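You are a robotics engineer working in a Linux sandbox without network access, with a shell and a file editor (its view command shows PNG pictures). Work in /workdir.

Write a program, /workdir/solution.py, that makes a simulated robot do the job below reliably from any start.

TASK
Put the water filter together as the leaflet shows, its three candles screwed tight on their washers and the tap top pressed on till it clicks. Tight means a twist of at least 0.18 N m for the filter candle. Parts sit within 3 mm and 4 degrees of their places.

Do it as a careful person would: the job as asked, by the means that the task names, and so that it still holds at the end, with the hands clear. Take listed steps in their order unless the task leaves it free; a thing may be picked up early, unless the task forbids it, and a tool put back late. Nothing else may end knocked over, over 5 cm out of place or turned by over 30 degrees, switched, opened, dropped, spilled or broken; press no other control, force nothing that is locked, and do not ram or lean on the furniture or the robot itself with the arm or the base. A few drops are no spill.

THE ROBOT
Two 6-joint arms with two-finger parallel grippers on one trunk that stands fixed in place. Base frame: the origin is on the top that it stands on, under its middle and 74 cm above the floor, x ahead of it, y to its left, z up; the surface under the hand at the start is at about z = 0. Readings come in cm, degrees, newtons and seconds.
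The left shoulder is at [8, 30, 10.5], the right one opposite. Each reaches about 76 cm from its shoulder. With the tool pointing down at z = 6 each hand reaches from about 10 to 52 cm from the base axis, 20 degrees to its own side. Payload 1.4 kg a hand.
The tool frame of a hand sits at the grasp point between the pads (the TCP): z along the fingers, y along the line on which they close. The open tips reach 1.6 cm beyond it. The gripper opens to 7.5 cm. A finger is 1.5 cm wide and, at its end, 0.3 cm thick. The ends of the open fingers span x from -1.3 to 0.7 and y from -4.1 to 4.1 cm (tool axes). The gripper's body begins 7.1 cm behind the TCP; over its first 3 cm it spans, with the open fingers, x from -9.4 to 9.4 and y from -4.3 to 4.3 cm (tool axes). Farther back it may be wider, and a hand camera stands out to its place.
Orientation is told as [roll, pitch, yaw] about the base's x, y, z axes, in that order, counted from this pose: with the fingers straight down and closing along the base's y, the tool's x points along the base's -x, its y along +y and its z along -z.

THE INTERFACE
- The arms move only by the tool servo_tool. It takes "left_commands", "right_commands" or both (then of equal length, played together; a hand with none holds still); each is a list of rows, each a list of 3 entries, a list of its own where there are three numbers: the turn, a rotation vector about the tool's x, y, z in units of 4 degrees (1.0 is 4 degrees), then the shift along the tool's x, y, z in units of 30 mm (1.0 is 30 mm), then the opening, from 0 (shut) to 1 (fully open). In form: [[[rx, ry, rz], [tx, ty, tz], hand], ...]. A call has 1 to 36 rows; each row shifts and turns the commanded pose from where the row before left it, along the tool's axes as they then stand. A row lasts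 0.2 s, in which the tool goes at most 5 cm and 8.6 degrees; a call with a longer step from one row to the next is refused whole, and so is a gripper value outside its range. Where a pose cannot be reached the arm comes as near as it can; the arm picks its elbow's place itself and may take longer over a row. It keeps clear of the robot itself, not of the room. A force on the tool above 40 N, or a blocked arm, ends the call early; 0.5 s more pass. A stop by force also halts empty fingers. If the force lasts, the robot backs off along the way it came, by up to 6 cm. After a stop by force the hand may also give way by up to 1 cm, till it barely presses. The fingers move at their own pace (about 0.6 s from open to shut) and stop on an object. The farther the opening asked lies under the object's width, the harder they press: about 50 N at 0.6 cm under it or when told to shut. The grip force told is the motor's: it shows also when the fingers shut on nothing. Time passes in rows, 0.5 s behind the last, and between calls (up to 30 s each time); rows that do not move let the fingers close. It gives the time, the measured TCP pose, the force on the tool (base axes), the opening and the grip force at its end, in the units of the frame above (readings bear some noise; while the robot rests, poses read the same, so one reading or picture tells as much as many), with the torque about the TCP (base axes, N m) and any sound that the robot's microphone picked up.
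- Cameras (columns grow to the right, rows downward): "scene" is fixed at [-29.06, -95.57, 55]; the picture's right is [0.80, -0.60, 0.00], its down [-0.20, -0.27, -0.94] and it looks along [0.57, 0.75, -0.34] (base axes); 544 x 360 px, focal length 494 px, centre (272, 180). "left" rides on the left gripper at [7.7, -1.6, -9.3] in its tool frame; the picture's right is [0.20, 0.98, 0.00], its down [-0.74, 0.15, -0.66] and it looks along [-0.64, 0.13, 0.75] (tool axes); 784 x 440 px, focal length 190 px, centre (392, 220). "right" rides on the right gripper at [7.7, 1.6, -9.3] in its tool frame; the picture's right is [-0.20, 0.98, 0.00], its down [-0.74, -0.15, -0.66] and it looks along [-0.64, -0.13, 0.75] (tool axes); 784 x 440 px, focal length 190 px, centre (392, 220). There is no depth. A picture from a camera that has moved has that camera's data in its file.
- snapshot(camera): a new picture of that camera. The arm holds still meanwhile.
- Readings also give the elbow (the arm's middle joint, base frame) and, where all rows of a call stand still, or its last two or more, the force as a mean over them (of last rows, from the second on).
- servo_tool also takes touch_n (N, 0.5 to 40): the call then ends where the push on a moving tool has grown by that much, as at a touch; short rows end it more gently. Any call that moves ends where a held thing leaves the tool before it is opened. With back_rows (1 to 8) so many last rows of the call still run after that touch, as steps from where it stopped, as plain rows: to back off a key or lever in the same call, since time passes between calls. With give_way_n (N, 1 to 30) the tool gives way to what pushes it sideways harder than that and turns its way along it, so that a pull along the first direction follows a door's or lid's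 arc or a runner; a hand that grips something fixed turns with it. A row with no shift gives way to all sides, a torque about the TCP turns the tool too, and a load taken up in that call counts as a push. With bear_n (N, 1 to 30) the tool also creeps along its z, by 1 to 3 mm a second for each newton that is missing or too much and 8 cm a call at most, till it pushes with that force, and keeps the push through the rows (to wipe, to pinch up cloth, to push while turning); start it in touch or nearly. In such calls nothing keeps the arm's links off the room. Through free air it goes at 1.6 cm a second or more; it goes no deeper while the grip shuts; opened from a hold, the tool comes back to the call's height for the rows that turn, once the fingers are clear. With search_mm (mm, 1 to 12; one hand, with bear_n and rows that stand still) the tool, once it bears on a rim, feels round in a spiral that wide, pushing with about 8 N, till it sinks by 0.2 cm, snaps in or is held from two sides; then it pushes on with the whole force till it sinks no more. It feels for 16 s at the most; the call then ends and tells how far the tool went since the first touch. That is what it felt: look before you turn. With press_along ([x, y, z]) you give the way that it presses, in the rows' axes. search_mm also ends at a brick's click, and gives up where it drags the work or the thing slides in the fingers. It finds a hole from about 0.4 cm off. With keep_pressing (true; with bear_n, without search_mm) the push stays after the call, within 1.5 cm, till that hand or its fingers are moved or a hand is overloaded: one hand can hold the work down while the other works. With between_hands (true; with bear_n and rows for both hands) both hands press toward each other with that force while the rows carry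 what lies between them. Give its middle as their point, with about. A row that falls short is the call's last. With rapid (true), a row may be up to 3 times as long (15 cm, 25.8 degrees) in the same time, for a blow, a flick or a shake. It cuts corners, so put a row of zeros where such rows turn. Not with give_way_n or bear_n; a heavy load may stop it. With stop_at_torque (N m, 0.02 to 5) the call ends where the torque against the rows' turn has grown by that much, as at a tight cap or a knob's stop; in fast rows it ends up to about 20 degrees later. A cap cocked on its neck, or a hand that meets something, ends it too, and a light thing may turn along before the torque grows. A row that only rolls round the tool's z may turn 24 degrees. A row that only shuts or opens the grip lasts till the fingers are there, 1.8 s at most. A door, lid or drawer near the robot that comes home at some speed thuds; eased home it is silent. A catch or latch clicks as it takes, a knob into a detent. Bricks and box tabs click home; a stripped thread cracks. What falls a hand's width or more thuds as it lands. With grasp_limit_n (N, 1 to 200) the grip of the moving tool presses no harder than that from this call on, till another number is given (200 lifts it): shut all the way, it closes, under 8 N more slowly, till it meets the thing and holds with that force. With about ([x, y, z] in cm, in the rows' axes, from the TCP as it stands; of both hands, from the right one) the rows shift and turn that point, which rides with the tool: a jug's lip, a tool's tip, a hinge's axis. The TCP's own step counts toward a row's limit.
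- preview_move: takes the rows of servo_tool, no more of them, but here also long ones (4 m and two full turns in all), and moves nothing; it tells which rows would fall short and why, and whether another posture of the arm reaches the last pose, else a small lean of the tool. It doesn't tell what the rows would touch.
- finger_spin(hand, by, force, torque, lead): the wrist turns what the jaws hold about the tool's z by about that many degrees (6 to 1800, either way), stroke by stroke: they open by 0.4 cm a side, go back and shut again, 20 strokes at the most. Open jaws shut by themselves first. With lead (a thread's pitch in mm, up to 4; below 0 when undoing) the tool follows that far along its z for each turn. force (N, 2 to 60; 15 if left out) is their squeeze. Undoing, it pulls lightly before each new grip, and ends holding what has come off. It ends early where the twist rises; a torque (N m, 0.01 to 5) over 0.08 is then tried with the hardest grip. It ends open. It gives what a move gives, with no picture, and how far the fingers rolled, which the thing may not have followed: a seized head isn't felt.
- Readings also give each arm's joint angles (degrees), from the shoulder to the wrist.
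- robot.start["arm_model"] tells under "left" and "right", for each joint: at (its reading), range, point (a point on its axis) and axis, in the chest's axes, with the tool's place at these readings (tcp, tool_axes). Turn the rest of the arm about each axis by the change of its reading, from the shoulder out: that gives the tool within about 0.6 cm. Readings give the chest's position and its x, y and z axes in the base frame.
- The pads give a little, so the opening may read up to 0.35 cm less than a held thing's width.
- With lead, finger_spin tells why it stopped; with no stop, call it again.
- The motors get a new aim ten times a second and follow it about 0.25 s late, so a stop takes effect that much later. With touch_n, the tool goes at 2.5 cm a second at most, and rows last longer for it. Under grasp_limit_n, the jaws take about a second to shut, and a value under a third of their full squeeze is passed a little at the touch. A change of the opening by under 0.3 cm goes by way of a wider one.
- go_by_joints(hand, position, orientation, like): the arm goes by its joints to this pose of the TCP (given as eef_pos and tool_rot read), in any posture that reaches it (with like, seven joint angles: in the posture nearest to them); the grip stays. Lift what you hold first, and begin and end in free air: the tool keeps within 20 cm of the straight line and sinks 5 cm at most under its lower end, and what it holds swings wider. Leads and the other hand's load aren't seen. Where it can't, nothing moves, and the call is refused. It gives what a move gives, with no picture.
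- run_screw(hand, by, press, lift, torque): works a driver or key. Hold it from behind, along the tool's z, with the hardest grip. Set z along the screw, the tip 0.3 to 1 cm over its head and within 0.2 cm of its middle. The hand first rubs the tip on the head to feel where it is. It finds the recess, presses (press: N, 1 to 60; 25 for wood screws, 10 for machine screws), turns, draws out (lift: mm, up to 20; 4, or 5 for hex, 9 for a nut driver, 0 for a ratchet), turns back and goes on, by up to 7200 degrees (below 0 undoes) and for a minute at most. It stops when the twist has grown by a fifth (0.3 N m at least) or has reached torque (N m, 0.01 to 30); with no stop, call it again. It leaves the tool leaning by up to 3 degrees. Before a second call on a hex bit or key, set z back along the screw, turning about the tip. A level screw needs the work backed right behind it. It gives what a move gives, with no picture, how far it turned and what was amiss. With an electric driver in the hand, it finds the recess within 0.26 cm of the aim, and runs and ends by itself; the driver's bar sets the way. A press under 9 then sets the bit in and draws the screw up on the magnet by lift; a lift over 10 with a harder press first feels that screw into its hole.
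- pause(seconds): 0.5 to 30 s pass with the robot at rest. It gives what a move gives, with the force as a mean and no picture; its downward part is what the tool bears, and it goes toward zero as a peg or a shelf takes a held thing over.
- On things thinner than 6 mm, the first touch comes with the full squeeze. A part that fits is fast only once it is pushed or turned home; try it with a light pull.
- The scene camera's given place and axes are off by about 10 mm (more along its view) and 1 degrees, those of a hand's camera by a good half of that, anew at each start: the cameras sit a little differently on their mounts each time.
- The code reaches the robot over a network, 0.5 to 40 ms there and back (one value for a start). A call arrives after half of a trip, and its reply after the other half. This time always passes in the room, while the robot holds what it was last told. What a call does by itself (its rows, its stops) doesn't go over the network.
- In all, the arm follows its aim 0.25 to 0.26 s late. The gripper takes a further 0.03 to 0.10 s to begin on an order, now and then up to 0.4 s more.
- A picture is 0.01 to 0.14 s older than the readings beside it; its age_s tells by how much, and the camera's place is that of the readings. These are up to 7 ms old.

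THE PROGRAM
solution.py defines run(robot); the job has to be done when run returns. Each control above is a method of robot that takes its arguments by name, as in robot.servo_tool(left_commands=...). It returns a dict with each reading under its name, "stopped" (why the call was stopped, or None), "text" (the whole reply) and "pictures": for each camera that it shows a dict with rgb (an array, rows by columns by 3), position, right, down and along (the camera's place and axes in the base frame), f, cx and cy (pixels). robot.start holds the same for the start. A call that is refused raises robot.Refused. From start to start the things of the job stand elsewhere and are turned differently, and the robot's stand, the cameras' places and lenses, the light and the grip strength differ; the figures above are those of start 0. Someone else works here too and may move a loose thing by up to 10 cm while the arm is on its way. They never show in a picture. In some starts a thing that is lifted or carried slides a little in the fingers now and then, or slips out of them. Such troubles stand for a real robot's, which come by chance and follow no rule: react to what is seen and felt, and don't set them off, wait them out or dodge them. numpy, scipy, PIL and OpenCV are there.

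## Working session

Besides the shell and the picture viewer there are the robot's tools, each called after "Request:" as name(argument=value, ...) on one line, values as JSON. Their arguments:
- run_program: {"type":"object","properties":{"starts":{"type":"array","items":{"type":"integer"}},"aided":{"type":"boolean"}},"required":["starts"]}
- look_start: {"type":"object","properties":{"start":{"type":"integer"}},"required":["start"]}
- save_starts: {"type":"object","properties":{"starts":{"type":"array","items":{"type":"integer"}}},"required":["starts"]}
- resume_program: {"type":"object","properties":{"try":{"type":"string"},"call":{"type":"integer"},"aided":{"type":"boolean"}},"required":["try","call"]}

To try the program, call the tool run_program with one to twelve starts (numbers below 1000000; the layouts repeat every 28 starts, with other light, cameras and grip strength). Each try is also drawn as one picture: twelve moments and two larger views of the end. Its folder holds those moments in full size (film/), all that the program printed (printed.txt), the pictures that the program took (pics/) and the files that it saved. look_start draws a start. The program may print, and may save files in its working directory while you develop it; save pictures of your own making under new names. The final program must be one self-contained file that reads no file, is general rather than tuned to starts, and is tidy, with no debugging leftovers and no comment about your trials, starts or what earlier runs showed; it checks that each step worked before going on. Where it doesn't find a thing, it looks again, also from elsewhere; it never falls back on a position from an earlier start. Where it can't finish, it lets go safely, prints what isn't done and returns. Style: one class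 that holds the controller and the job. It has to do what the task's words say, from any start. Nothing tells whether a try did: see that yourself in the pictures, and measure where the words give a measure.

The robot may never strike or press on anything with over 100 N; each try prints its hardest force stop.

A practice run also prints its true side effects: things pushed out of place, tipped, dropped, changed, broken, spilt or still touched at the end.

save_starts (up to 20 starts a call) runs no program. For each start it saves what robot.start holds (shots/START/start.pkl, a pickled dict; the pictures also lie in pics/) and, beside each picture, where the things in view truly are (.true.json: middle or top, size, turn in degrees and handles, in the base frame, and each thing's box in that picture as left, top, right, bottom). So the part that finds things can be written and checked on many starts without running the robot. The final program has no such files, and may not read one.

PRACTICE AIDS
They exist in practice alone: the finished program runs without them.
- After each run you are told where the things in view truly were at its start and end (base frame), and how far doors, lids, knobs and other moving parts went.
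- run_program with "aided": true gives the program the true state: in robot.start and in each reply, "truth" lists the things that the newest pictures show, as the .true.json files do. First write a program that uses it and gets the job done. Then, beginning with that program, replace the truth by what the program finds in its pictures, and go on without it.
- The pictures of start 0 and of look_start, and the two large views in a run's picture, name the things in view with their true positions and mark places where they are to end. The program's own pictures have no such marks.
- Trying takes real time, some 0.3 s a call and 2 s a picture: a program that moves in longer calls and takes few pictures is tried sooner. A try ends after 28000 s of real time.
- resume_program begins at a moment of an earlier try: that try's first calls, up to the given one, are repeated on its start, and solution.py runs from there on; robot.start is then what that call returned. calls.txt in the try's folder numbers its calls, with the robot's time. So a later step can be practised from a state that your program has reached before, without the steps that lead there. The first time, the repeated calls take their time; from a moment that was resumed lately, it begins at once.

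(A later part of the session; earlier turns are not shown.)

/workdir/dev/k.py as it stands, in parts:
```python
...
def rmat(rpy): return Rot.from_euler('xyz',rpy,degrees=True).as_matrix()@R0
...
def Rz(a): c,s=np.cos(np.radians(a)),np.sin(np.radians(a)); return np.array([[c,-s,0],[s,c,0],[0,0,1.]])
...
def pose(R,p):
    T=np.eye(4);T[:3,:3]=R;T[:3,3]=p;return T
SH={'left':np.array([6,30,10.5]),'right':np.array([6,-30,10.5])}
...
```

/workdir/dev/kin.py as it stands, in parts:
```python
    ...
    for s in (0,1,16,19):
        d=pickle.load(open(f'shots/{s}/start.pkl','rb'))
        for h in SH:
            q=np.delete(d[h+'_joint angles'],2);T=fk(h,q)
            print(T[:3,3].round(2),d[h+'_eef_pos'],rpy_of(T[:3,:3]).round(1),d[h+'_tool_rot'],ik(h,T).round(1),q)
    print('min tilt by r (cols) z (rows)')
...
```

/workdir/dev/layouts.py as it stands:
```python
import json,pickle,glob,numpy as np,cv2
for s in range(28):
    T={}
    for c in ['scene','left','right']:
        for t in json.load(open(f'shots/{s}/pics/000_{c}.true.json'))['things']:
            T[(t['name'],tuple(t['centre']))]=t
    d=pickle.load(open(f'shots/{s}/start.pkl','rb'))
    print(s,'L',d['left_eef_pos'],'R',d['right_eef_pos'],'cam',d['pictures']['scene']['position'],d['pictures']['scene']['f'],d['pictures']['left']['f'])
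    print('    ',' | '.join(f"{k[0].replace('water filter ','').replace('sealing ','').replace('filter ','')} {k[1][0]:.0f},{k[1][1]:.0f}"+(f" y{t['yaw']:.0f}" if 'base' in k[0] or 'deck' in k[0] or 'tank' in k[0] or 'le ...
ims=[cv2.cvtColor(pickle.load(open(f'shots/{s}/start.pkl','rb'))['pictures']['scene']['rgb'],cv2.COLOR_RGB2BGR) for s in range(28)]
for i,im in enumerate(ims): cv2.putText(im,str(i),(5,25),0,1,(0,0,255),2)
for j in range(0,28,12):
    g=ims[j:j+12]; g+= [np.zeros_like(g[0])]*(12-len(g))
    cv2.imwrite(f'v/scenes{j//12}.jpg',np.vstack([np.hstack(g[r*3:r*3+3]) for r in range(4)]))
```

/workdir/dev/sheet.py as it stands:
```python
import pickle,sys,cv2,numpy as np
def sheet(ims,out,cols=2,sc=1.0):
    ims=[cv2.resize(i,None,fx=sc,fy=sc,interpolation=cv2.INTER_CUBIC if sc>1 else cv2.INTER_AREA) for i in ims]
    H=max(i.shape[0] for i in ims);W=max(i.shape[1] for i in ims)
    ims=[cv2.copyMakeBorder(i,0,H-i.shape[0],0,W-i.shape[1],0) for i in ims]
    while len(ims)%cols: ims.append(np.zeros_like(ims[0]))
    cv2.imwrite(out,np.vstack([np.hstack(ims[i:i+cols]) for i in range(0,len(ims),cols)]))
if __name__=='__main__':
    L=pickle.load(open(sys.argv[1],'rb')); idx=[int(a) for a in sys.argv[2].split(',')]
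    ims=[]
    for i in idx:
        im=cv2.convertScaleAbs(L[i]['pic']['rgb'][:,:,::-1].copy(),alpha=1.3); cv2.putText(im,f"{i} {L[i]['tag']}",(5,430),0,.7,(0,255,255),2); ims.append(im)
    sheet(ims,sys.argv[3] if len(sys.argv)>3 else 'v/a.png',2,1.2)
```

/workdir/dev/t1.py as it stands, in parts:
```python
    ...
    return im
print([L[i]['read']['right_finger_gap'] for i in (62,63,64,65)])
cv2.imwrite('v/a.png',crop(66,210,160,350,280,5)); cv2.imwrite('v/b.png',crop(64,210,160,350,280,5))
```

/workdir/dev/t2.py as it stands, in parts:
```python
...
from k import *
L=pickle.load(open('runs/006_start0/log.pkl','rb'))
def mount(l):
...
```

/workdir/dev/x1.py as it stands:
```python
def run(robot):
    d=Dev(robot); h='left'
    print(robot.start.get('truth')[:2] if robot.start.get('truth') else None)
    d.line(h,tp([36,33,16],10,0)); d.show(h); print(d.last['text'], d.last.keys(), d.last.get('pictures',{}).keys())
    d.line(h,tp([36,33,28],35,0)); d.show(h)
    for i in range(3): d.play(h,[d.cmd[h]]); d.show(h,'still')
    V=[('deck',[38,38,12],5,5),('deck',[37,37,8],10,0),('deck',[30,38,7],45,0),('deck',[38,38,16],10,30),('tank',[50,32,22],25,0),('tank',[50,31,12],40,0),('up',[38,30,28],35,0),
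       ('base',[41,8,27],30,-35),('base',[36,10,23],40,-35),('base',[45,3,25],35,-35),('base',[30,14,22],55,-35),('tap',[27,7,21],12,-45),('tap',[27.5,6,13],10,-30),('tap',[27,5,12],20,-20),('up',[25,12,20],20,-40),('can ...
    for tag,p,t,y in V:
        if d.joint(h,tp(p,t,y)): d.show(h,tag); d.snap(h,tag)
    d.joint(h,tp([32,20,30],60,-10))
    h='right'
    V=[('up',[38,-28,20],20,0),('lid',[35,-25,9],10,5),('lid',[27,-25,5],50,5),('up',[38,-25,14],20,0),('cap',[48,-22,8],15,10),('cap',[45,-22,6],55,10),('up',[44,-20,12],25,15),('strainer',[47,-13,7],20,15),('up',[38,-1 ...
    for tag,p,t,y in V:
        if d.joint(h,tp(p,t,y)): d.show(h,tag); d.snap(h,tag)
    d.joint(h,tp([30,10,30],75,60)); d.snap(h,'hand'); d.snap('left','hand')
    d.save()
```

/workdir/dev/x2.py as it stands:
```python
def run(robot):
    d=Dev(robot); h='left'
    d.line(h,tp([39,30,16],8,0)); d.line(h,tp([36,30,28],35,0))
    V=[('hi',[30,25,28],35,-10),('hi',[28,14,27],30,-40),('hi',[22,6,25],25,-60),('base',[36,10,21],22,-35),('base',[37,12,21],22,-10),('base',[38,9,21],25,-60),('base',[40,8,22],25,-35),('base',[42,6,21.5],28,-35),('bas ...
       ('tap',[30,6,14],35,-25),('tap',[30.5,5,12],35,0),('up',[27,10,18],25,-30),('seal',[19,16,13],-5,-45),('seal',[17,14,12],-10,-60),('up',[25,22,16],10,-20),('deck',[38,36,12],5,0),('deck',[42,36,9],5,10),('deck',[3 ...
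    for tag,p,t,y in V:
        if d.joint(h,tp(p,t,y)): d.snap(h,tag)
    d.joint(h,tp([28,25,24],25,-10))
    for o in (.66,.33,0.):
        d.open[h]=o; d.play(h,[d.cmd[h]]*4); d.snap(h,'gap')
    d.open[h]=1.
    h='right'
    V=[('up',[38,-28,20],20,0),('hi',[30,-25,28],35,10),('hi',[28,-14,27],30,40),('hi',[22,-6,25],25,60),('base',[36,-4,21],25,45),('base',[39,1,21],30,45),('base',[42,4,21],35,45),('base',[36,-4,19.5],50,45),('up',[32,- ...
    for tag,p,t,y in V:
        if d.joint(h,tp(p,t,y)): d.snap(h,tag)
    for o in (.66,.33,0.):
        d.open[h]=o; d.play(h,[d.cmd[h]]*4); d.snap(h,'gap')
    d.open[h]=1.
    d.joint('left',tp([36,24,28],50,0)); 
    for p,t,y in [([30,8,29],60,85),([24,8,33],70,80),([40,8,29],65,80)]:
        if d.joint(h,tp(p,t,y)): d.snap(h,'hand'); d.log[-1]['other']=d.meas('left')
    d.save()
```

View /workdir/v/a.png

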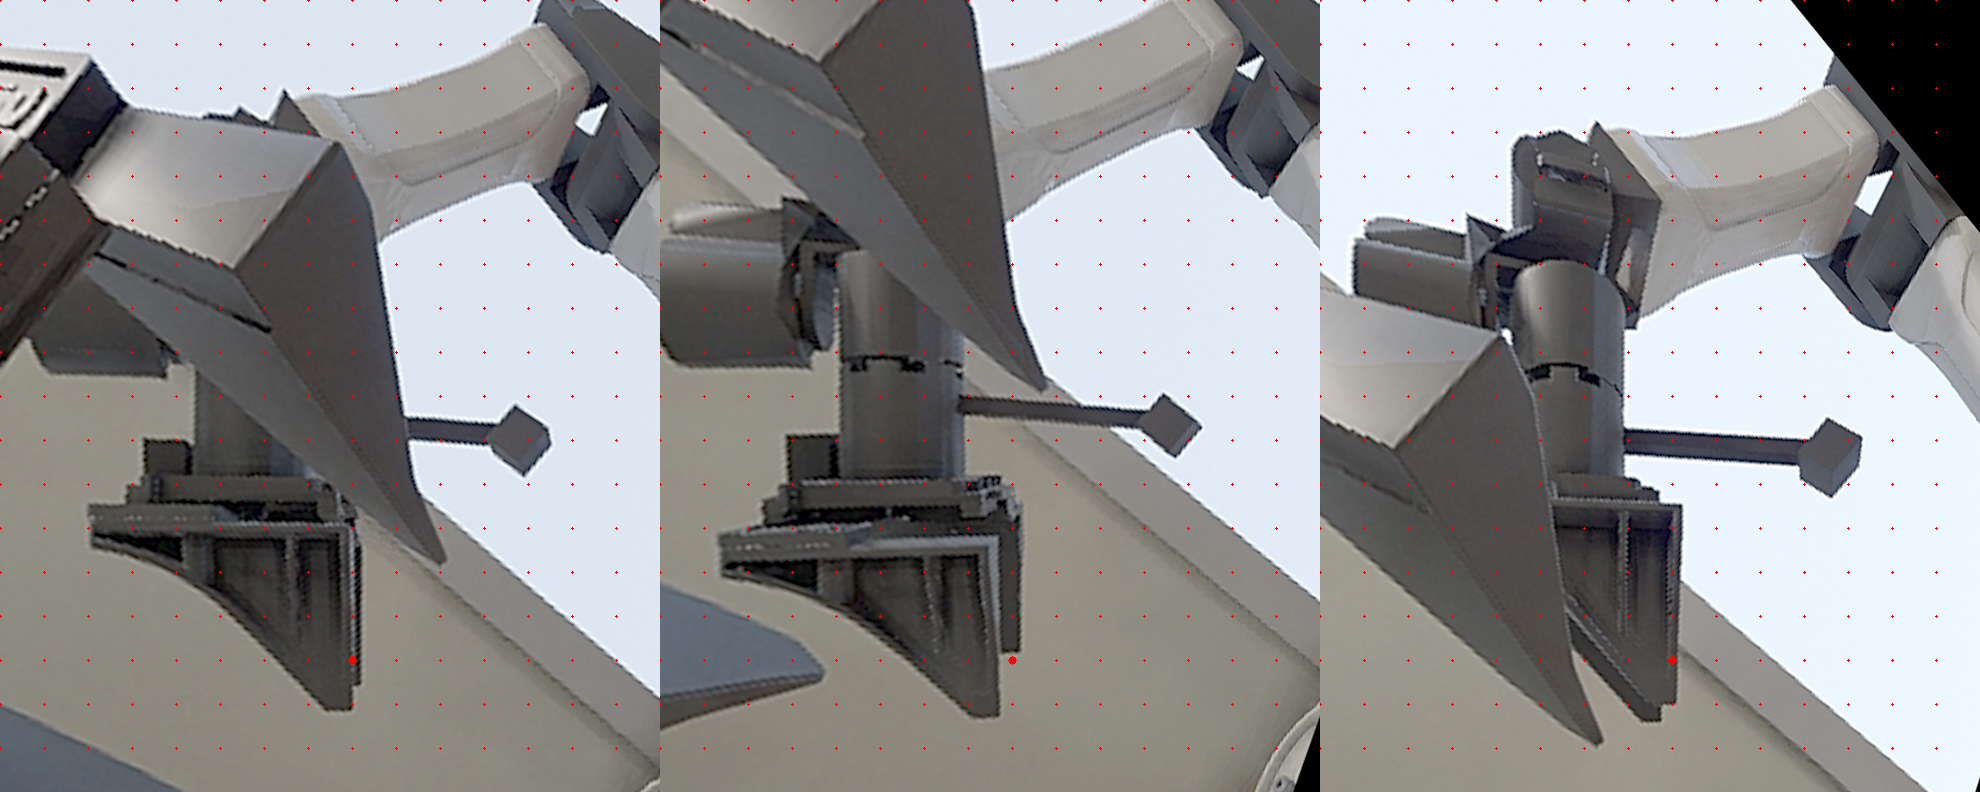

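```bash
cd /workdir; mkdir -p src
cat > dev/shapes0.py <<'E'
import numpy as np
from k import *
WOOD,WALL,WHITE,BLUE,RED,BLACK,GREY,CREAM,SHADE,CLEAR=range(10)
def lathe(profile,at=(0,0,0),axis=(0,0,1)):
    """rows: origin, axis, r0,z0,r1,z1, colour, colour of the band before"""
    rows=[];col=None
    for a,b in zip(profile,profile[1:]):
        col=a[2] if len(a)>2 else col
        rows.append([*at,*axis,*a[:2],*b[:2],col])
    return np.array(rows,float)
def around(r,first): return [Rz(first+120*k)@[r,0,0] for k in range(3)]
D=dict(seal_r=.63,seal_h=2.5,top_r=1.55,top_h=2.75,top_b=.85,top_H=3.2,c_fr=2.3,c_fh=1.0,c_r=2.3,c_h=6.4,c_r2=1.95,c_h2=6.8,c_k=1.35,c_H=8.4,
 w_R=1.75,w_r=.88,w_h=.8,d_R=8.45,d_z0=.5,d_h=1.8,d_fl=1.0,d_sr=4.5,d_s=.8,d_sh=2.7,d_p=.7,d_ph=4.2,d_er=9.3,d_eR=.9,d_ei=.42,d_e0=.5,d_e1=1.0,
 b_R=9.05,b_r=8.2,b_h=5.5,b_wr=8.0,b_H=16.,b_pr=9.3,b_p=.28,b_p0=16.,b_pH=17.5,b_tx=12.1,b_tH=8.7,b_tr=1.12,b_ti=.75,b_tf=1.37,b_tz=7.3,b_t1=6.,b_t0=4.7,b_pz=6.6,b_pp=.65,b_fl=1.15,
 t_R=8.,t_h=11.2,l_R=8.25,l_z0=.6,l_z1=.95,l_z2=1.3,l_c=3.75,l_ci=3.45,l_h=2.8,s_r=3.3,s_R=4.05,s_z=2.0,s_h=2.8,s_i=3.0,s_fl=.3,p_R=4.1,p_z0=.6,p_z1=.95,p_k=1.1,p_h=3.0,p_z2=1.1)
def shapes(D):
    g=type('G',(),D);S={}
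    S['seal']=lathe([(0,0,RED),(g.seal_r-.15,0),(g.seal_r,.15),(g.seal_r,g.seal_h-.1),(g.seal_r-.1,g.seal_h),(0,g.seal_h)])
    S['tap top']=lathe([(0,0,BLUE),(g.top_r-.05,0),(g.top_r,.05),(g.top_r,g.top_h-.15),(g.top_r-.15,g.top_h),(g.top_b,g.top_h),(g.top_b,g.top_H-.15),(g.top_b-.15,g.top_H),(0,g.top_H)])
    S['candle']=lathe([(0,0,BLUE),(g.c_fr-.1,0),(g.c_fr,.1),(g.c_fr,g.c_fh,CREAM),(g.c_r,g.c_fh+.05),(g.c_r,g.c_h),(g.c_r2,g.c_h2),(g.c_k,g.c_h2,BLUE),(g.c_k,g.c_H-.2),(g.c_k-.2,g.c_H),(0,g.c_H)])
    S['washer']=lathe([(g.w_r,0,BLACK),(g.w_R,0),(g.w_R,g.w_h),(g.w_r,g.w_h),(g.w_r,0)])
    S['deck']=np.vstack([lathe([(0,0,WHITE),(7.6,0),(7.6,g.d_z0),(g.d_R,g.d_z0),(g.d_R,g.d_h),(g.d_R-.25,g.d_h),(g.d_R-.25,g.d_fl),(g.d_p,g.d_fl),(g.d_p,g.d_ph-.1),(g.d_p-.1,g.d_ph),(0,g.d_ph)])]
      +[lathe([(g.d_s,g.d_fl,GREY),(g.d_s,g.d_sh-.25),(g.d_s-.22,g.d_sh),(0,g.d_sh)],p) for p in around(g.d_sr,180)]
      +[lathe([(g.d_ei,g.d_e0,WHITE),(g.d_eR,g.d_e0),(g.d_eR,g.d_e1),(g.d_ei,g.d_e1),(g.d_ei,g.d_e0)],p) for p in around(g.d_er,0)])
    S['base']=np.vstack([lathe([(0,0,WHITE),(g.b_R,0),(g.b_r,g.b_h),(0,g.b_h)]),lathe([(g.b_wr,g.b_h,CLEAR),(g.b_wr,g.b_H)]),
      lathe([(0,g.b_t0,WHITE),(.48,g.b_t0),(.66,g.b_t1),(g.b_tr-.2,g.b_t1),(g.b_tr,g.b_t1+.3),(g.b_tr,g.b_tz-.15),(g.b_tf,g.b_tz-.15),(g.b_tf,g.b_tz+.15),(g.b_tr,g.b_tz+.15),(g.b_tr,g.b_tH-.1),(g.b_tr-.1,g.b_tH),(g.b_ti,g.b_tH,SHADE),(g.b_ti-.05,g.b_tH-1.8),(0,g.b_tH-1.8)],(-g.b_tx,0,0)),
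      lathe([(g.b_fl,8.,WHITE),(g.b_fl,8.3),(g.b_pp,8.3),(g.b_pp,11.1)],(0,0,g.b_pz),(-1,0,0))]
      +[lathe([(g.b_p,g.b_p0,BLUE),(g.b_p,g.b_pH-.25),(.1,g.b_pH),(0,g.b_pH)],p) for p in around(g.b_pr,0)]
      +[lathe([(0,g.b_p0-.7,WALL),(1.1,g.b_p0-.7),(1.1,g.b_p0),(0,g.b_p0)],p) for p in around(g.b_pr-.3,0)])
    S['tank']=lathe([(g.t_R,0,CLEAR),(g.t_R,g.t_h)])
    S['lid']=lathe([(g.l_ci,g.l_z0,BLUE),(7.5,g.l_z0),(7.5,0),(7.6,0),(7.6,g.l_z0),(g.l_R,g.l_z0),(g.l_R,g.l_z1),(g.l_c,g.l_z2),(g.l_c,g.l_h),(g.l_ci,g.l_h),(g.l_ci,g.l_z0)])
    S['strainer']=lathe([(0,0,WHITE),(g.s_r,0),(g.s_r,g.s_z),(g.s_R,g.s_z),(g.s_R,g.s_h),(g.s_i,g.s_h),(g.s_i,g.s_fl,GREY),(0,g.s_fl)])
    S['cap']=lathe([(0,0,BLUE),(2.8,0),(2.8,g.p_z0),(g.p_R,g.p_z0),(g.p_R,g.p_z1),(g.p_k,g.p_z2),(g.p_k,g.p_h-.15),(g.p_k-.15,g.p_h),(0,g.p_h)])
    return S
E
cat > dev/vis0.py <<'E'
import numpy as np,cv2
from shapes0 import *
COLOURS=np.array([(135,105,80),(125,126,118),(185,183,177),(50,85,150),(170,40,35),(35,35,37),(85,85,88),(175,165,143),(100,100,98),(105,145,180)],float)
def unit(v): return v/np.maximum(np.linalg.norm(v,axis=-1,keepdims=True),1e-9)
def apply(T,p): return np.asarray(p)@T[:3,:3].T+T[:3,3]
def inv(T): return pose(T[:3,:3].T,-T[:3,:3].T@T[:3,3])
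def tone(rgb):
    l=np.log(rgb+12.0)
    return np.stack([l.mean(-1)*.45,l[...,2]-l[...,0],(l[...,0]-l[...,1])*.6],-1)
def band_normals(b):
    t=unit(b[:,8:10]-b[:,6:8]);return t[:,1],-t[:,0]
def hits(b,eye,rays):
    o=eye-b[:,:3];oz=(o*b[:,3:6]).sum(1);dz=rays@b[:,3:6].T
    A,B,C=1-dz*dz,rays@o.T-dz*oz,(o*o).sum(1)-oz*oz
    nr,nz=band_normals(b);e=nr*b[:,6]+nz*(b[:,7]-oz);g=nz*dz
    disc=nr*nr*(B*B-A*C)+A*e*e+2*B*e*g+C*g*g
    root=np.abs(nr)*np.sqrt(np.maximum(disc,0))
    t=(-(nr*nr*B+e*g)+np.array([-1,1])[:,None,None]*root)/(nr*nr*A-g*g+1e-15)
    dr,dh=np.sqrt(np.maximum(A*t*t+2*B*t+C,0))-b[:,6],oz+t*dz-b[:,7]
    s=dh*nr-dr*nz
    ok=(disc>=0)&(t>0)&(s>=0)&(s<=np.linalg.norm(b[:,8:10]-b[:,6:8],axis=1))&(np.abs(dr*nr+dh*nz)<1e-3)
    return np.where(ok,t,np.inf)
def bounds(b):
    z=np.r_[b[:,2]+b[:,7]*b[:,5],b[:,2]+b[:,9]*b[:,5]];c=np.array([0,0,(z.min()+z.max())/2])
    return c,max((np.linalg.norm(b[:,:3]+b[:,3:6]*b[:,k+1:k+2]-c,axis=1)+b[:,k]).max() for k in (6,8))
def render(scene,eye,rays):
    depth=np.where(rays[:,2]<-1e-3,-eye[2]/np.minimum(rays[:,2],-1e-3),1e3)
    on=(depth<1e3)&(eye[0]+depth*rays[:,0]<76)
    paint=np.where(on,WOOD,WALL);depth[~on]=1e3;glass=[]
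    for b,T in scene:
        c,rad=bounds(b);v=apply(T,c)-eye
        i=np.flatnonzero(v@v-np.maximum(rays@v,0)**2<rad*rad)
        if not len(i): continue
        t=hits(b,apply(inv(T),eye),rays[i]@T[:3,:3]);clear=b[:,10]==CLEAR
        if clear.any(): glass.append((i,t[:,:,clear]))
        t=np.where(clear,np.inf,t.min(0));k=t.argmin(1);t=t.min(1);m=t<depth[i]
        depth[i[m]]=t[m];paint[i[m]]=b[k[m],10]
    layers=np.zeros(len(rays))
    for i,t in glass: layers[i]+=(t<depth[i,None]).sum((0,2))
    a=.72**layers[:,None]
    return a*COLOURS[paint]+(1-a)*COLOURS[CLEAR],depth
def outline(b,eye,step):
    """points, tangents of the circles and side lines that may show as edges"""
    nr,nz=band_normals(b);P=[];Tn=[]
    for i,(row) in enumerate(b):
        o,ax=row[:3],row[3:6];e=eye-o;ez=e@ax;u=e-ez*ax;er=np.linalg.norm(u);u=u/er;v=np.cross(ax,u)
        r0,z0,r1,z1=row[6:10];gap=step*np.hypot(er,ez-z0)
        L=np.hypot(r1-r0,z1-z0);c=(nr[i]*r0-nz[i]*(ez-z0))/(nr[i]*er+1e-12)
        if L>.4 and abs(c)<1:
            n=int(np.clip(L/gap,2,14));s=(np.arange(n)+.5)[:,None]/n
            for w in (c*u+np.sqrt(1-c*c)*v,c*u-np.sqrt(1-c*c)*v):
                P.append(o+w*(r0+s*(r1-r0))+ax*(z0+s*(z1-z0)));Tn.append(np.tile((w*(r1-r0)+ax*(z1-z0))/L,(n,1)))
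        joined=lambda j,k:0<=j and k<len(b) and np.allclose(b[j,[0,1,2,8,9]],b[k,[0,1,2,6,7]])
        for r,z,j in [(r0,z0,i-1 if joined(i-1,i) else None)]+([] if joined(i,i+1) else [(r1,z1,None)]):
            if r<.05: continue
            n=int(np.clip(6.3*r/gap,10,64));a=(np.arange(n)+.5)[:,None]*2*np.pi/n
            if j is not None:
                f=[nr[m]*(er*np.cos(a[:,0])-r)+nz[m]*(ez-z)>0 for m in (i,j)]
                a=a[(f[0]!=f[1])|(f[0]&(b[j,10]!=row[10]))]
            P.append(o+ax*z+r*(np.cos(a)*u+np.sin(a)*v));Tn.append(np.cos(a)*v-np.sin(a)*u)
    return np.vstack(P),np.vstack(Tn)
class View:
    def __init__(s,pic):
        s.rgb=pic['rgb'].astype('f4');s.f=pic['f'];s.c=np.array([pic['cx'],pic['cy']])-.5
        s.tone=cv2.GaussianBlur(tone(s.rgb).astype('f4'),(0,0),.6);s.free=np.ones(s.rgb.shape[:2],'u1')
    def pix(s,X): return X[...,:2]/np.maximum(X[...,2:],1e-3)*s.f+s.c
    def rays(s,u): return unit(np.concatenate([(u-s.c)/s.f,np.ones_like(u[...,:1])],-1))
def sample(im,u):
    u=u.astype('f4');return cv2.remap(im,u[...,0],u[...,1],cv2.INTER_LINEAR,borderMode=cv2.BORDER_REPLICATE)
def edges(view,C,scene,k,step=.02):
    b,T=scene[k];eye=C[:3,3];X,tn=outline(b,apply(inv(T),eye),step)
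    M=inv(C)@T;Y=apply(M,X);u=view.pix(Y);H,W=view.free.shape
    ok=(Y[:,2]>2)&(u[:,0]>3)&(u[:,0]<W-4)&(u[:,1]>3)&(u[:,1]<H-4)
    ok[ok]=view.free[u[ok,1].round().astype(int),u[ok,0].round().astype(int)]>0
    X,Y,u,tn=X[ok],Y[ok],u[ok],tn[ok]
    if not len(X): return X,u,u,X
    n=unit(view.pix(Y+.01*tn@M[:3,:3].T)-u)@np.array([[0,1.],[-1,0]])
    col,dep=render(scene,eye,view.rays(u[:,None]+np.array([-1.5,-.02,.02,1.5])[:,None]*n[:,None]).reshape(-1,3)@C[:3,:3].T)
    t=tone(col).reshape(-1,4,3);jump=t[:,2]-t[:,1];size=np.linalg.norm(jump,axis=1)
    ok=(size>.09)&(np.linalg.norm(t[:,0]-t[:,1],axis=1)+np.linalg.norm(t[:,3]-t[:,2],axis=1)<.4*size)
    ok&=dep.reshape(-1,4)[:,1:3].max(1)>np.linalg.norm(Y,axis=1)-.1
    return X[ok],u[ok],n[ok],jump[ok]
def response(view,u,n,jump):
    g=sample(view.tone,u+1.2*n[:,None])-sample(view.tone,u-1.2*n[:,None])
    size=np.linalg.norm(jump,axis=1)[:,None];along=(g*jump[:,None]).sum(-1)/size
    across=np.sqrt(np.maximum((g*g).sum(-1)-along**2,0))
    return (along-.35*across)/size
def best_shift(view,u,n,jump,reach,stride=1):
    g=np.arange(-(reach//stride),reach//stride+1)*stride;sh=np.stack(np.meshgrid(g,g),-1).reshape(-1,2)
    i=np.linspace(0,len(u)-1,min(len(u),70)).astype(int)
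    s=np.clip(response(view,u[i,None]+sh,n[i],jump[i]),-.1,.5).mean(0)*2
    return sh[s.argmax()],s.max()
def match(view,u,n,jump,reach):
    s=np.arange(-reach,reach+.1,.5)
    r=response(view,u[:,None]+s[:,None]*n[:,None],n,jump)
    k=(r*(1-.4*(s/reach)**2)).argmax(1);peak=r[np.arange(len(u)),k];off=s[k]
    ok=(peak>.2)&(k>0)&(k<len(s)-1);w=np.arange(-2,2.1,.5)
    for _ in range(2):
        line=sample(view.rgb,u[:,None]+(off[:,None]+w)[...,None]*n[:,None])
        g=np.maximum((np.diff(line,axis=1)*(line[:,-2]+line[:,-1]-line[:,0]-line[:,1])[:,None]).sum(-1),0)**2+1e-6
        off=off+np.clip((g*(w[1:]-.25)).sum(1)/g.sum(1),-.7,.7)
    return off,ok
def motion_rows(view,C,Xw,n,about):
    """d(offset along n)/d(world shift, turn about a point)"""
    Y=apply(inv(C),Xw);g=np.c_[n,-(n*Y[:,:2]).sum(1)/Y[:,2]]*(view.f/Y[:,2:])@C[:3,:3].T
    return np.c_[g,np.cross(Xw-about,g)]
def moved(T,d): return pose(Rot.from_rotvec(d[3:]).as_matrix()@T[:3,:3],T[:3,3]+d[:3])
def hand_mask(view,M,gap,grow=4):
    m=np.zeros(view.free.shape,'u1');I=inv(M)
    def fill(P): cv2.fillConvexPoly(m,cv2.convexHull(view.pix(apply(I,np.array(P,float))).round().astype('i4')),1)
    for s in (-1,1):
        knee=[(.75,0,-1),(.75,.6,-1),(-2.6,0,-1),(-2.6,.6,-1)]
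        for piece in (knee+[(.75,0,1.6),(.75,.3,1.6),(-.3,0,1.6),(-.3,.3,1.6)],knee+[(.75,0,-7),(.75,2.6,-7),(.75,2.6,-4.8),(-5,0,-4),(-9.4,0,-6),(-9.4,2.6,-6)]):
            fill([(x,s*(gap/2+y),z) for x,y,z in piece])
    fill([(x,y,z) for x in (-8,1) for y in (-4.5,4.5) for z in (-6.2,-12)])
    view.free=1-cv2.dilate(m,np.ones((2*grow+1,)*2,'u1'))
E
cat > dev/fit0.py <<'E'
import pickle,sys,time
from vis0 import *
from sheet import sheet
NAMES={'water filter base':'base','tap seal':'seal','tap top':'tap top','candle deck':'deck','sealing washer':'washer','upper tank':'tank','filter lid':'lid','strainer cup':'strainer','filler cap':'cap','filter candle':'candle'}
def true_pose(t):
    k=NAMES[t['name']];c=np.array(t['centre'],float);c[2]=t['foot_top_z'][0]
    if k=='base': R=Rz(t['yaw']+90);return pose(R,c+R@[1.7,0,0])
    if k=='deck': R=Rz(t['yaw']+90);return pose(R,c-R@[.85,0,0])
    return pose(np.eye(3),c)
def cam(p):
    U,_,V=np.linalg.svd(np.c_[p['right'],p['down'],p['along']]);return pose(U@V,p['position'])
def tool(l): h=l['h'];return pose(rmat(l['read'][h+'_tool_rot']),l['read'][h+'_eef_pos'])
def draw(view,C,scene,sc=2,reach=2):
    im=cv2.resize(cv2.convertScaleAbs(view.rgb[:,:,::-1]*(1-.3*(view.free[...,None]==0)),alpha=1.3),None,fx=sc,fy=sc,interpolation=cv2.INTER_CUBIC)
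    for k in range(len(scene)):
        X,u,n,j=edges(view,C,scene,k)
        if not len(u): continue
        off,ok=match(view,u,n,j,reach)
        for p,o,g in zip(u,off,ok): cv2.circle(im,tuple(int(a) for a in ((p+.5)*sc-.5).round()),1,(0,255,0) if g and abs(o)<.8 else (0,255,255) if g else (0,0,255),-1)
    return im
def fit_cam(view,C,scene,coarse=True):
    C0=C
    if coarse:
        for reach in (20,8):
            A=[];b=[]
            for k in range(len(scene)):
                X,u,n,j=edges(view,C,scene,k)
                if len(u)<12: continue
                sh,s=best_shift(view,u,n,j,reach,2 if reach>10 else 1)
                if s>.45: A.append(-motion_rows(view,C,apply(scene[k][1],X),n,C[:3,3])/np.sqrt(len(u)));b.append(n@sh/np.sqrt(len(u)))
            if not A: return C,None
            A=np.vstack(A);b=np.concatenate(b);C=moved(C,np.linalg.solve(A.T@A/4+np.diag(1/np.array([1,1,1,.05,.05,.05])**2),A.T@b/4))
    for reach in (5,3,2,2):
        A=[];b=[]
        for k in range(len(scene)):
            X,u,n,j=edges(view,C,scene,k)
            if len(u)<6: continue
            off,ok=match(view,u,n,j,reach);A.append(-motion_rows(view,C,apply(scene[k][1],X),n,C[:3,3])[ok]);b.append(off[ok])
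        if not A: return C,None
        A=np.vstack(A);b=np.concatenate(b);d=np.zeros(6)
        for _ in range(5):
            w=1/(1+((b-A@d)/(reach/3))**2);H=A.T@(A*w[:,None]);d=np.linalg.solve(H+np.diag(1/np.array([1,1,1,.05,.05,.05])**2),A.T@(w*b))
        C=moved(C,d)
    return C,H
def load(run):
    L=pickle.load(open(f'runs/{run}/log.pkl','rb'));known={}
    for l in L:
        for t in l['truth']:
            if t['name'] in NAMES:
                k=NAMES[t['name']];known.setdefault((k,tuple(t['centre'])) if k in('washer','candle') else (k,),t)
    for l in L:
        for t in l['truth']:
            if t['name'] in NAMES and (NAMES[t['name']],) in known: known[(NAMES[t['name']],)]=t
        l['things']=dict(known);l['view']=View(l['pic']);hand_mask(l['view'],inv(tool(l))@cam(l['pic']),l['read'][l['h']+'_finger_gap'],7)
    return L
if __name__=='__main__':
    L=load('006_start0');S=shapes(D);ims=[]
    for i in map(int,sys.argv[1].split(',')):
        l=L[i];t0=time.time();scene=[(S[k[0]],true_pose(t)) for k,t in l['things'].items()]
        C,H=fit_cam(l['view'],cam(l['pic']),scene);E=inv(cam(l['pic']))@C
        print(i,E[:3,3].round(2),np.degrees(Rot.from_matrix(E[:3,:3]).as_rotvec()).round(2),time.time()-t0)
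        ims.append(draw(l['view'],C,scene)[:560])
    sheet(ims,'v/a.png',1)
E
python3 dev/fit0.py 1,20,40
```

```text
1 [-0.07 -0.01  0.18] [ 0.34 -0.77  2.78] 0.21915435791015625
20 [-0.6  -0.32 -0.02] [-0.34  0.56  2.22] 0.13142919540405273
40 [ 0.12  0.58 -0.22] [ 2.12  2.26 -0.75] 0.23865103721618652
```

View /workdir/v/a.png

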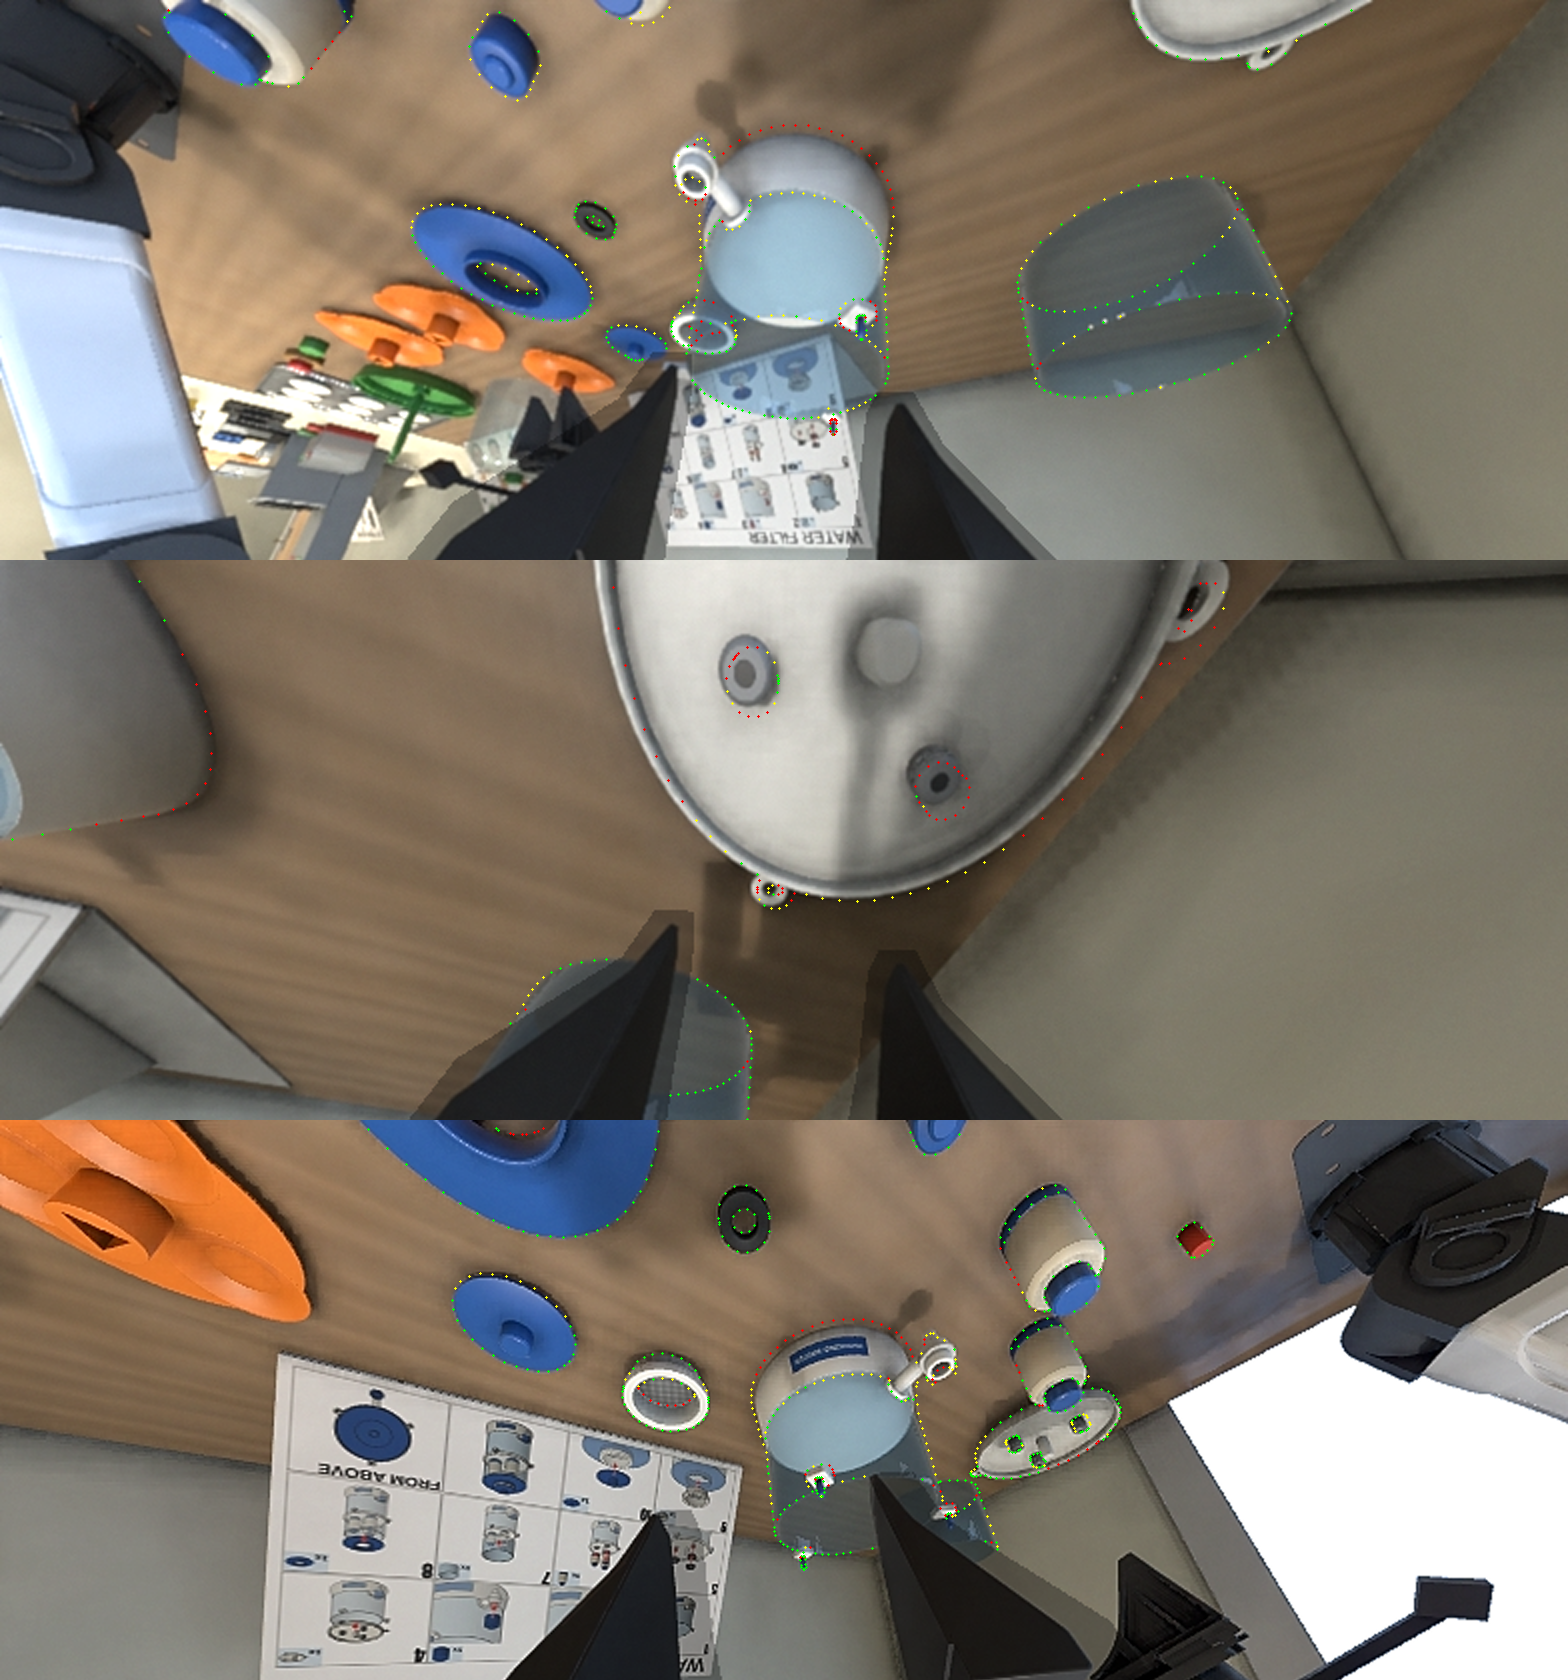

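```bash
cd /workdir; cat > dev/finger.py <<'E'
import pickle,sys
from vis0 import *
from fit0 import cam,tool
from sheet import sheet
F=dict(xb=-.3,t0=.3,zk=-.8,tk=.6,z2=-4.8,t2=2.5,x3=-5.,a=.03,y0=0.,tb=.3,xf2=.7)
def pieces(F,gap):
    g=type('G',(),F);out=[]
    yi=lambda z:g.y0+g.a*(1.6-z); xb=lambda z:g.xb+(g.x3-g.xb)*(1.6-z)/5.6; xf=lambda z:.7+(g.xf2-.7)*(1.6-z)/6.6
    sec=lambda z,t:[(xf(z),yi(z),z),(xf(z),t,z),(xb(z),yi(z),z),(xb(z),min(t,g.tb+.1*(1.6-z)),z)]
    for s in (-1,1):
        for p in (sec(1.6,g.t0)+sec(g.zk,g.tk),sec(g.zk,g.tk)+sec(g.z2,g.t2)):
            out.append((np.array(p)+[0,gap/2,0])*[1,s,1])
    return out
def wires(view,M,P):
    U=[view.pix(apply(inv(M),p)).astype('f4') for p in P];Hs=[cv2.convexHull(u,returnPoints=False)[:,0] for u in U];out=[]
    for k,(p,u,h) in enumerate(zip(P,U,Hs)):
        for a,b in zip(h,np.roll(h,-1)):
            L=np.linalg.norm(u[b]-u[a]);n=(u[b]-u[a])[::-1]*[1,-1]/L
            if n@(u[a]-u.mean(0))<0:n=-n
            m=int(np.ceil(L/3))
            for s in (np.arange(m)+.5)/m:
                X=p[a]+s*(p[b]-p[a]);q=view.pix(apply(inv(M),X))
                if X[2]>-4.3 and q[1]<275 and all(cv2.pointPolygonTest(U[j][Hs[j]],tuple(map(float,q+n)),False)<0 for j in range(len(P))): out.append((k,a,b,s,*q,*n))
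    return np.array(out)
def pts(P,w): P=np.array(P);k,a,b=w[:,:3].astype(int).T;return P[k,a]+w[:,3:4]*(P[k,b]-P[k,a])
if __name__=='__main__':
    items=[];Ms={};M0={}
    for s in range(28):
        d=pickle.load(open(f'shots/{s}/start.pkl','rb'))
        for h in SH: items.append(((s,h),dict(h=h,pic=d['pictures'][h],read=d)))
    L=pickle.load(open('runs/006_start0/log.pkl','rb'))
    for i in (29,30,33,35,36,37,62,63,64,65,66,67): items.append(((0,L[i]['h']),L[i]))
    for k,l in items:
        l['view']=View(l['pic']);l['gap']=l['read'][l['h']+'_finger_gap']
        M0.setdefault(k,inv(tool(l))@cam(l['pic']))
    for h in SH: a=np.array([M0[k] for k in M0 if k[1]==h]);print(h,a.mean(0).round(4),a.std(0)[:3,3])
    Ms=dict(M0);keys=list(Ms);nf=len(F);dark=np.array([[.4,0,0.]])
    for k in keys:
        l=next(l for kk,l in items if kk==k);w=wires(l['view'],Ms[k],pieces(F,l['gap']));u,n=w[:,4:6],w[:,6:]
        sh,sc=best_shift(l['view'],u,n,dark.repeat(len(u),0),20);Ms[k]=moved(Ms[k],np.r_[-Ms[k][:3,:2]@sh*12/190,0,0,0])
    F0=dict(F)
    for it,reach in enumerate((7,5,4,3,3,2,2,2)):
        N=nf+6*len(keys);H=np.zeros((N,N));g=np.zeros(N);rs=[]
        for k,l in items:
            v=l['view'];M=Ms[k];P=pieces(F,l['gap']);w=wires(v,M,P);u,n=w[:,4:6],w[:,6:];off,ok=match(v,u,n,dark.repeat(len(u),0),reach);X=pts(P,w)
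            J=np.zeros((len(u),N));R=motion_rows(v,M,X,n,M[:3,3]);j=nf+6*keys.index(k);J[:,j:j+6]=-R
            for i,p in enumerate(F): J[:,i]=((pts(pieces({**F,p:F[p]+1e-3},l['gap']),w)-X)*R[:,:3]).sum(1)*1e3
            wt=ok/(1+(off/(reach/3))**2)*(4 if l['gap']<7 else 1);H+=J.T@(J*wt[:,None]);g+=J.T@(wt*off);rs+=list(off[ok])
        pr=np.r_[[1/.5**2]*nf,np.tile([1/.4**2]*3+[1/.008**2]*3,len(keys))]
        x0=np.r_[[F0[p]-F[p] for p in F],np.concatenate([np.r_[M0[k][:3,3]-Ms[k][:3,3],Rot.from_matrix(M0[k][:3,:3]@Ms[k][:3,:3].T).as_rotvec()] for k in keys])]
        d=np.linalg.solve(H+np.diag(pr),g+pr*x0)
        for i,p in enumerate(F):F[p]+=d[i]
        for i,k in enumerate(keys):Ms[k]=moved(Ms[k],d[nf+6*i:nf+6*i+6])
        print(np.median(np.abs(rs)).round(3),{p:round(float(x),2) for p,x in F.items()})
    E=np.array([np.r_[Ms[k][:3,3]-M0[k][:3,3],np.degrees(Rot.from_matrix(Ms[k][:3,:3]@M0[k][:3,:3].T).as_rotvec())] for k in keys])
    print(E[::2].mean(0).round(2),E[1::2].mean(0).round(2),E.std(0).round(2),np.abs(E).max(0).round(2),E[:2].round(2))
    pickle.dump(Ms,open('dev/mounts.pkl','wb'));ims=[]
    for k,l in [items[i] for i in (8,21,60,63)]:
        w=wires(l['view'],Ms[k],pieces(F,l['gap']));im=cv2.resize(l['pic']['rgb'][160:300,240:560,::-1],None,fx=3,fy=3,interpolation=cv2.INTER_CUBIC)
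        for p in w[:,4:6]: cv2.circle(im,tuple(int(a) for a in ((p-[240,160]+.5)*3-.5).round()),1,(0,255,0),-1)
        ims.append(im)
    sheet(ims,'v/a.png',2)
E
python3 dev/finger.py
```

```text
left [[ 0.2027 -0.7388 -0.6427  7.7384]
 [ 0.9792  0.1529  0.133  -1.6051]
 [-0.     -0.6563  0.7545 -9.356 ]
 [ 0.      0.      0.      1.    ]] [0.02988936 0.03358073 0.0213068 ]
right [[-2.0310e-01 -7.3850e-01 -6.4290e-01  7.7552e+00]
 [ 9.7910e-01 -1.5300e-01 -1.3360e-01  1.6073e+00]
 [ 3.0000e-04 -6.5660e-01  7.5420e-01 -9.4271e+00]
 [ 0.0000e+00  0.0000e+00  0.0000e+00  1.0000e+00]] [0.03087041 0.03694785 0.01813614]
0.97 {'xb': -0.38, 't0': 0.27, 'zk': -0.7, 'tk': 0.57, 'z2': -4.92, 't2': 2.24, 'x3': -5.3, 'a': 0.04, 'y0': -0.06, 'tb': 1.21, 'xf2': 0.81}
0.281 {'xb': -0.44, 't0': 0.27, 'zk': -0.69, 'tk': 0.56, 'z2': -4.91, 't2': 2.22, 'x3': -5.37, 'a': 0.04, 'y0': -0.05, 'tb': 0.3, 'xf2': 0.8}
0.205 {'xb': -0.45, 't0': 0.26, 'zk': -0.67, 'tk': 0.55, 'z2': -4.91, 't2': 2.22, 'x3': -5.42, 'a': 0.04, 'y0': -0.06, 'tb': 0.46, 'xf2': 0.78}
0.198 {'xb': -0.46, 't0': 0.26, 'zk': -0.67, 'tk': 0.56, 'z2': -4.91, 't2': 2.23, 'x3': -5.42, 'a': 0.04, 'y0': -0.05, 'tb': 0.3, 'xf2': 0.77}
0.194 {'xb': -0.47, 't0': 0.26, 'zk': -0.66, 'tk': 0.56, 'z2': -4.9, 't2': 2.24, 'x3': -5.43, 'a': 0.04, 'y0': -0.05, 'tb': 0.46, 'xf2': 0.77}
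0.194 {'xb': -0.48, 't0': 0.26, 'zk': -0.66, 'tk': 0.56, 'z2': -4.9, 't2': 2.25, 'x3': -5.45, 'a': 0.04, 'y0': -0.05, 'tb': 0.3, 'xf2': 0.75}
0.185 {'xb': -0.49, 't0': 0.26, 'zk': -0.66, 'tk': 0.56, 'z2': -4.9, 't2': 2.26, 'x3': -5.47, 'a': 0.04, 'y0': -0.05, 'tb': 0.43, 'xf2': 0.74}
0.181 {'xb': -0.49, 't0': 0.26, 'zk': -0.66, 'tk': 0.56, 'z2': -4.89, 't2': 2.26, 'x3': -5.47, 'a': 0.04, 'y0': -0.05, 'tb': 0.3, 'xf2': 0.74}
[ 0.22 -0.01  0.15 -0.09  0.03  0.12] [ 0.03  0.03  0.28 -0.14 -0.01 -0.05] [0.39 0.28 0.46 0.31 0.19 0.25] [1.07 0.7  1.14 1.04 0.5  1.02] [[-0.38 -0.02  0.34  0.03  0.17  0.45]
 [ 0.39  0.23  0.87 -1.04  0.5  -1.02]]
```

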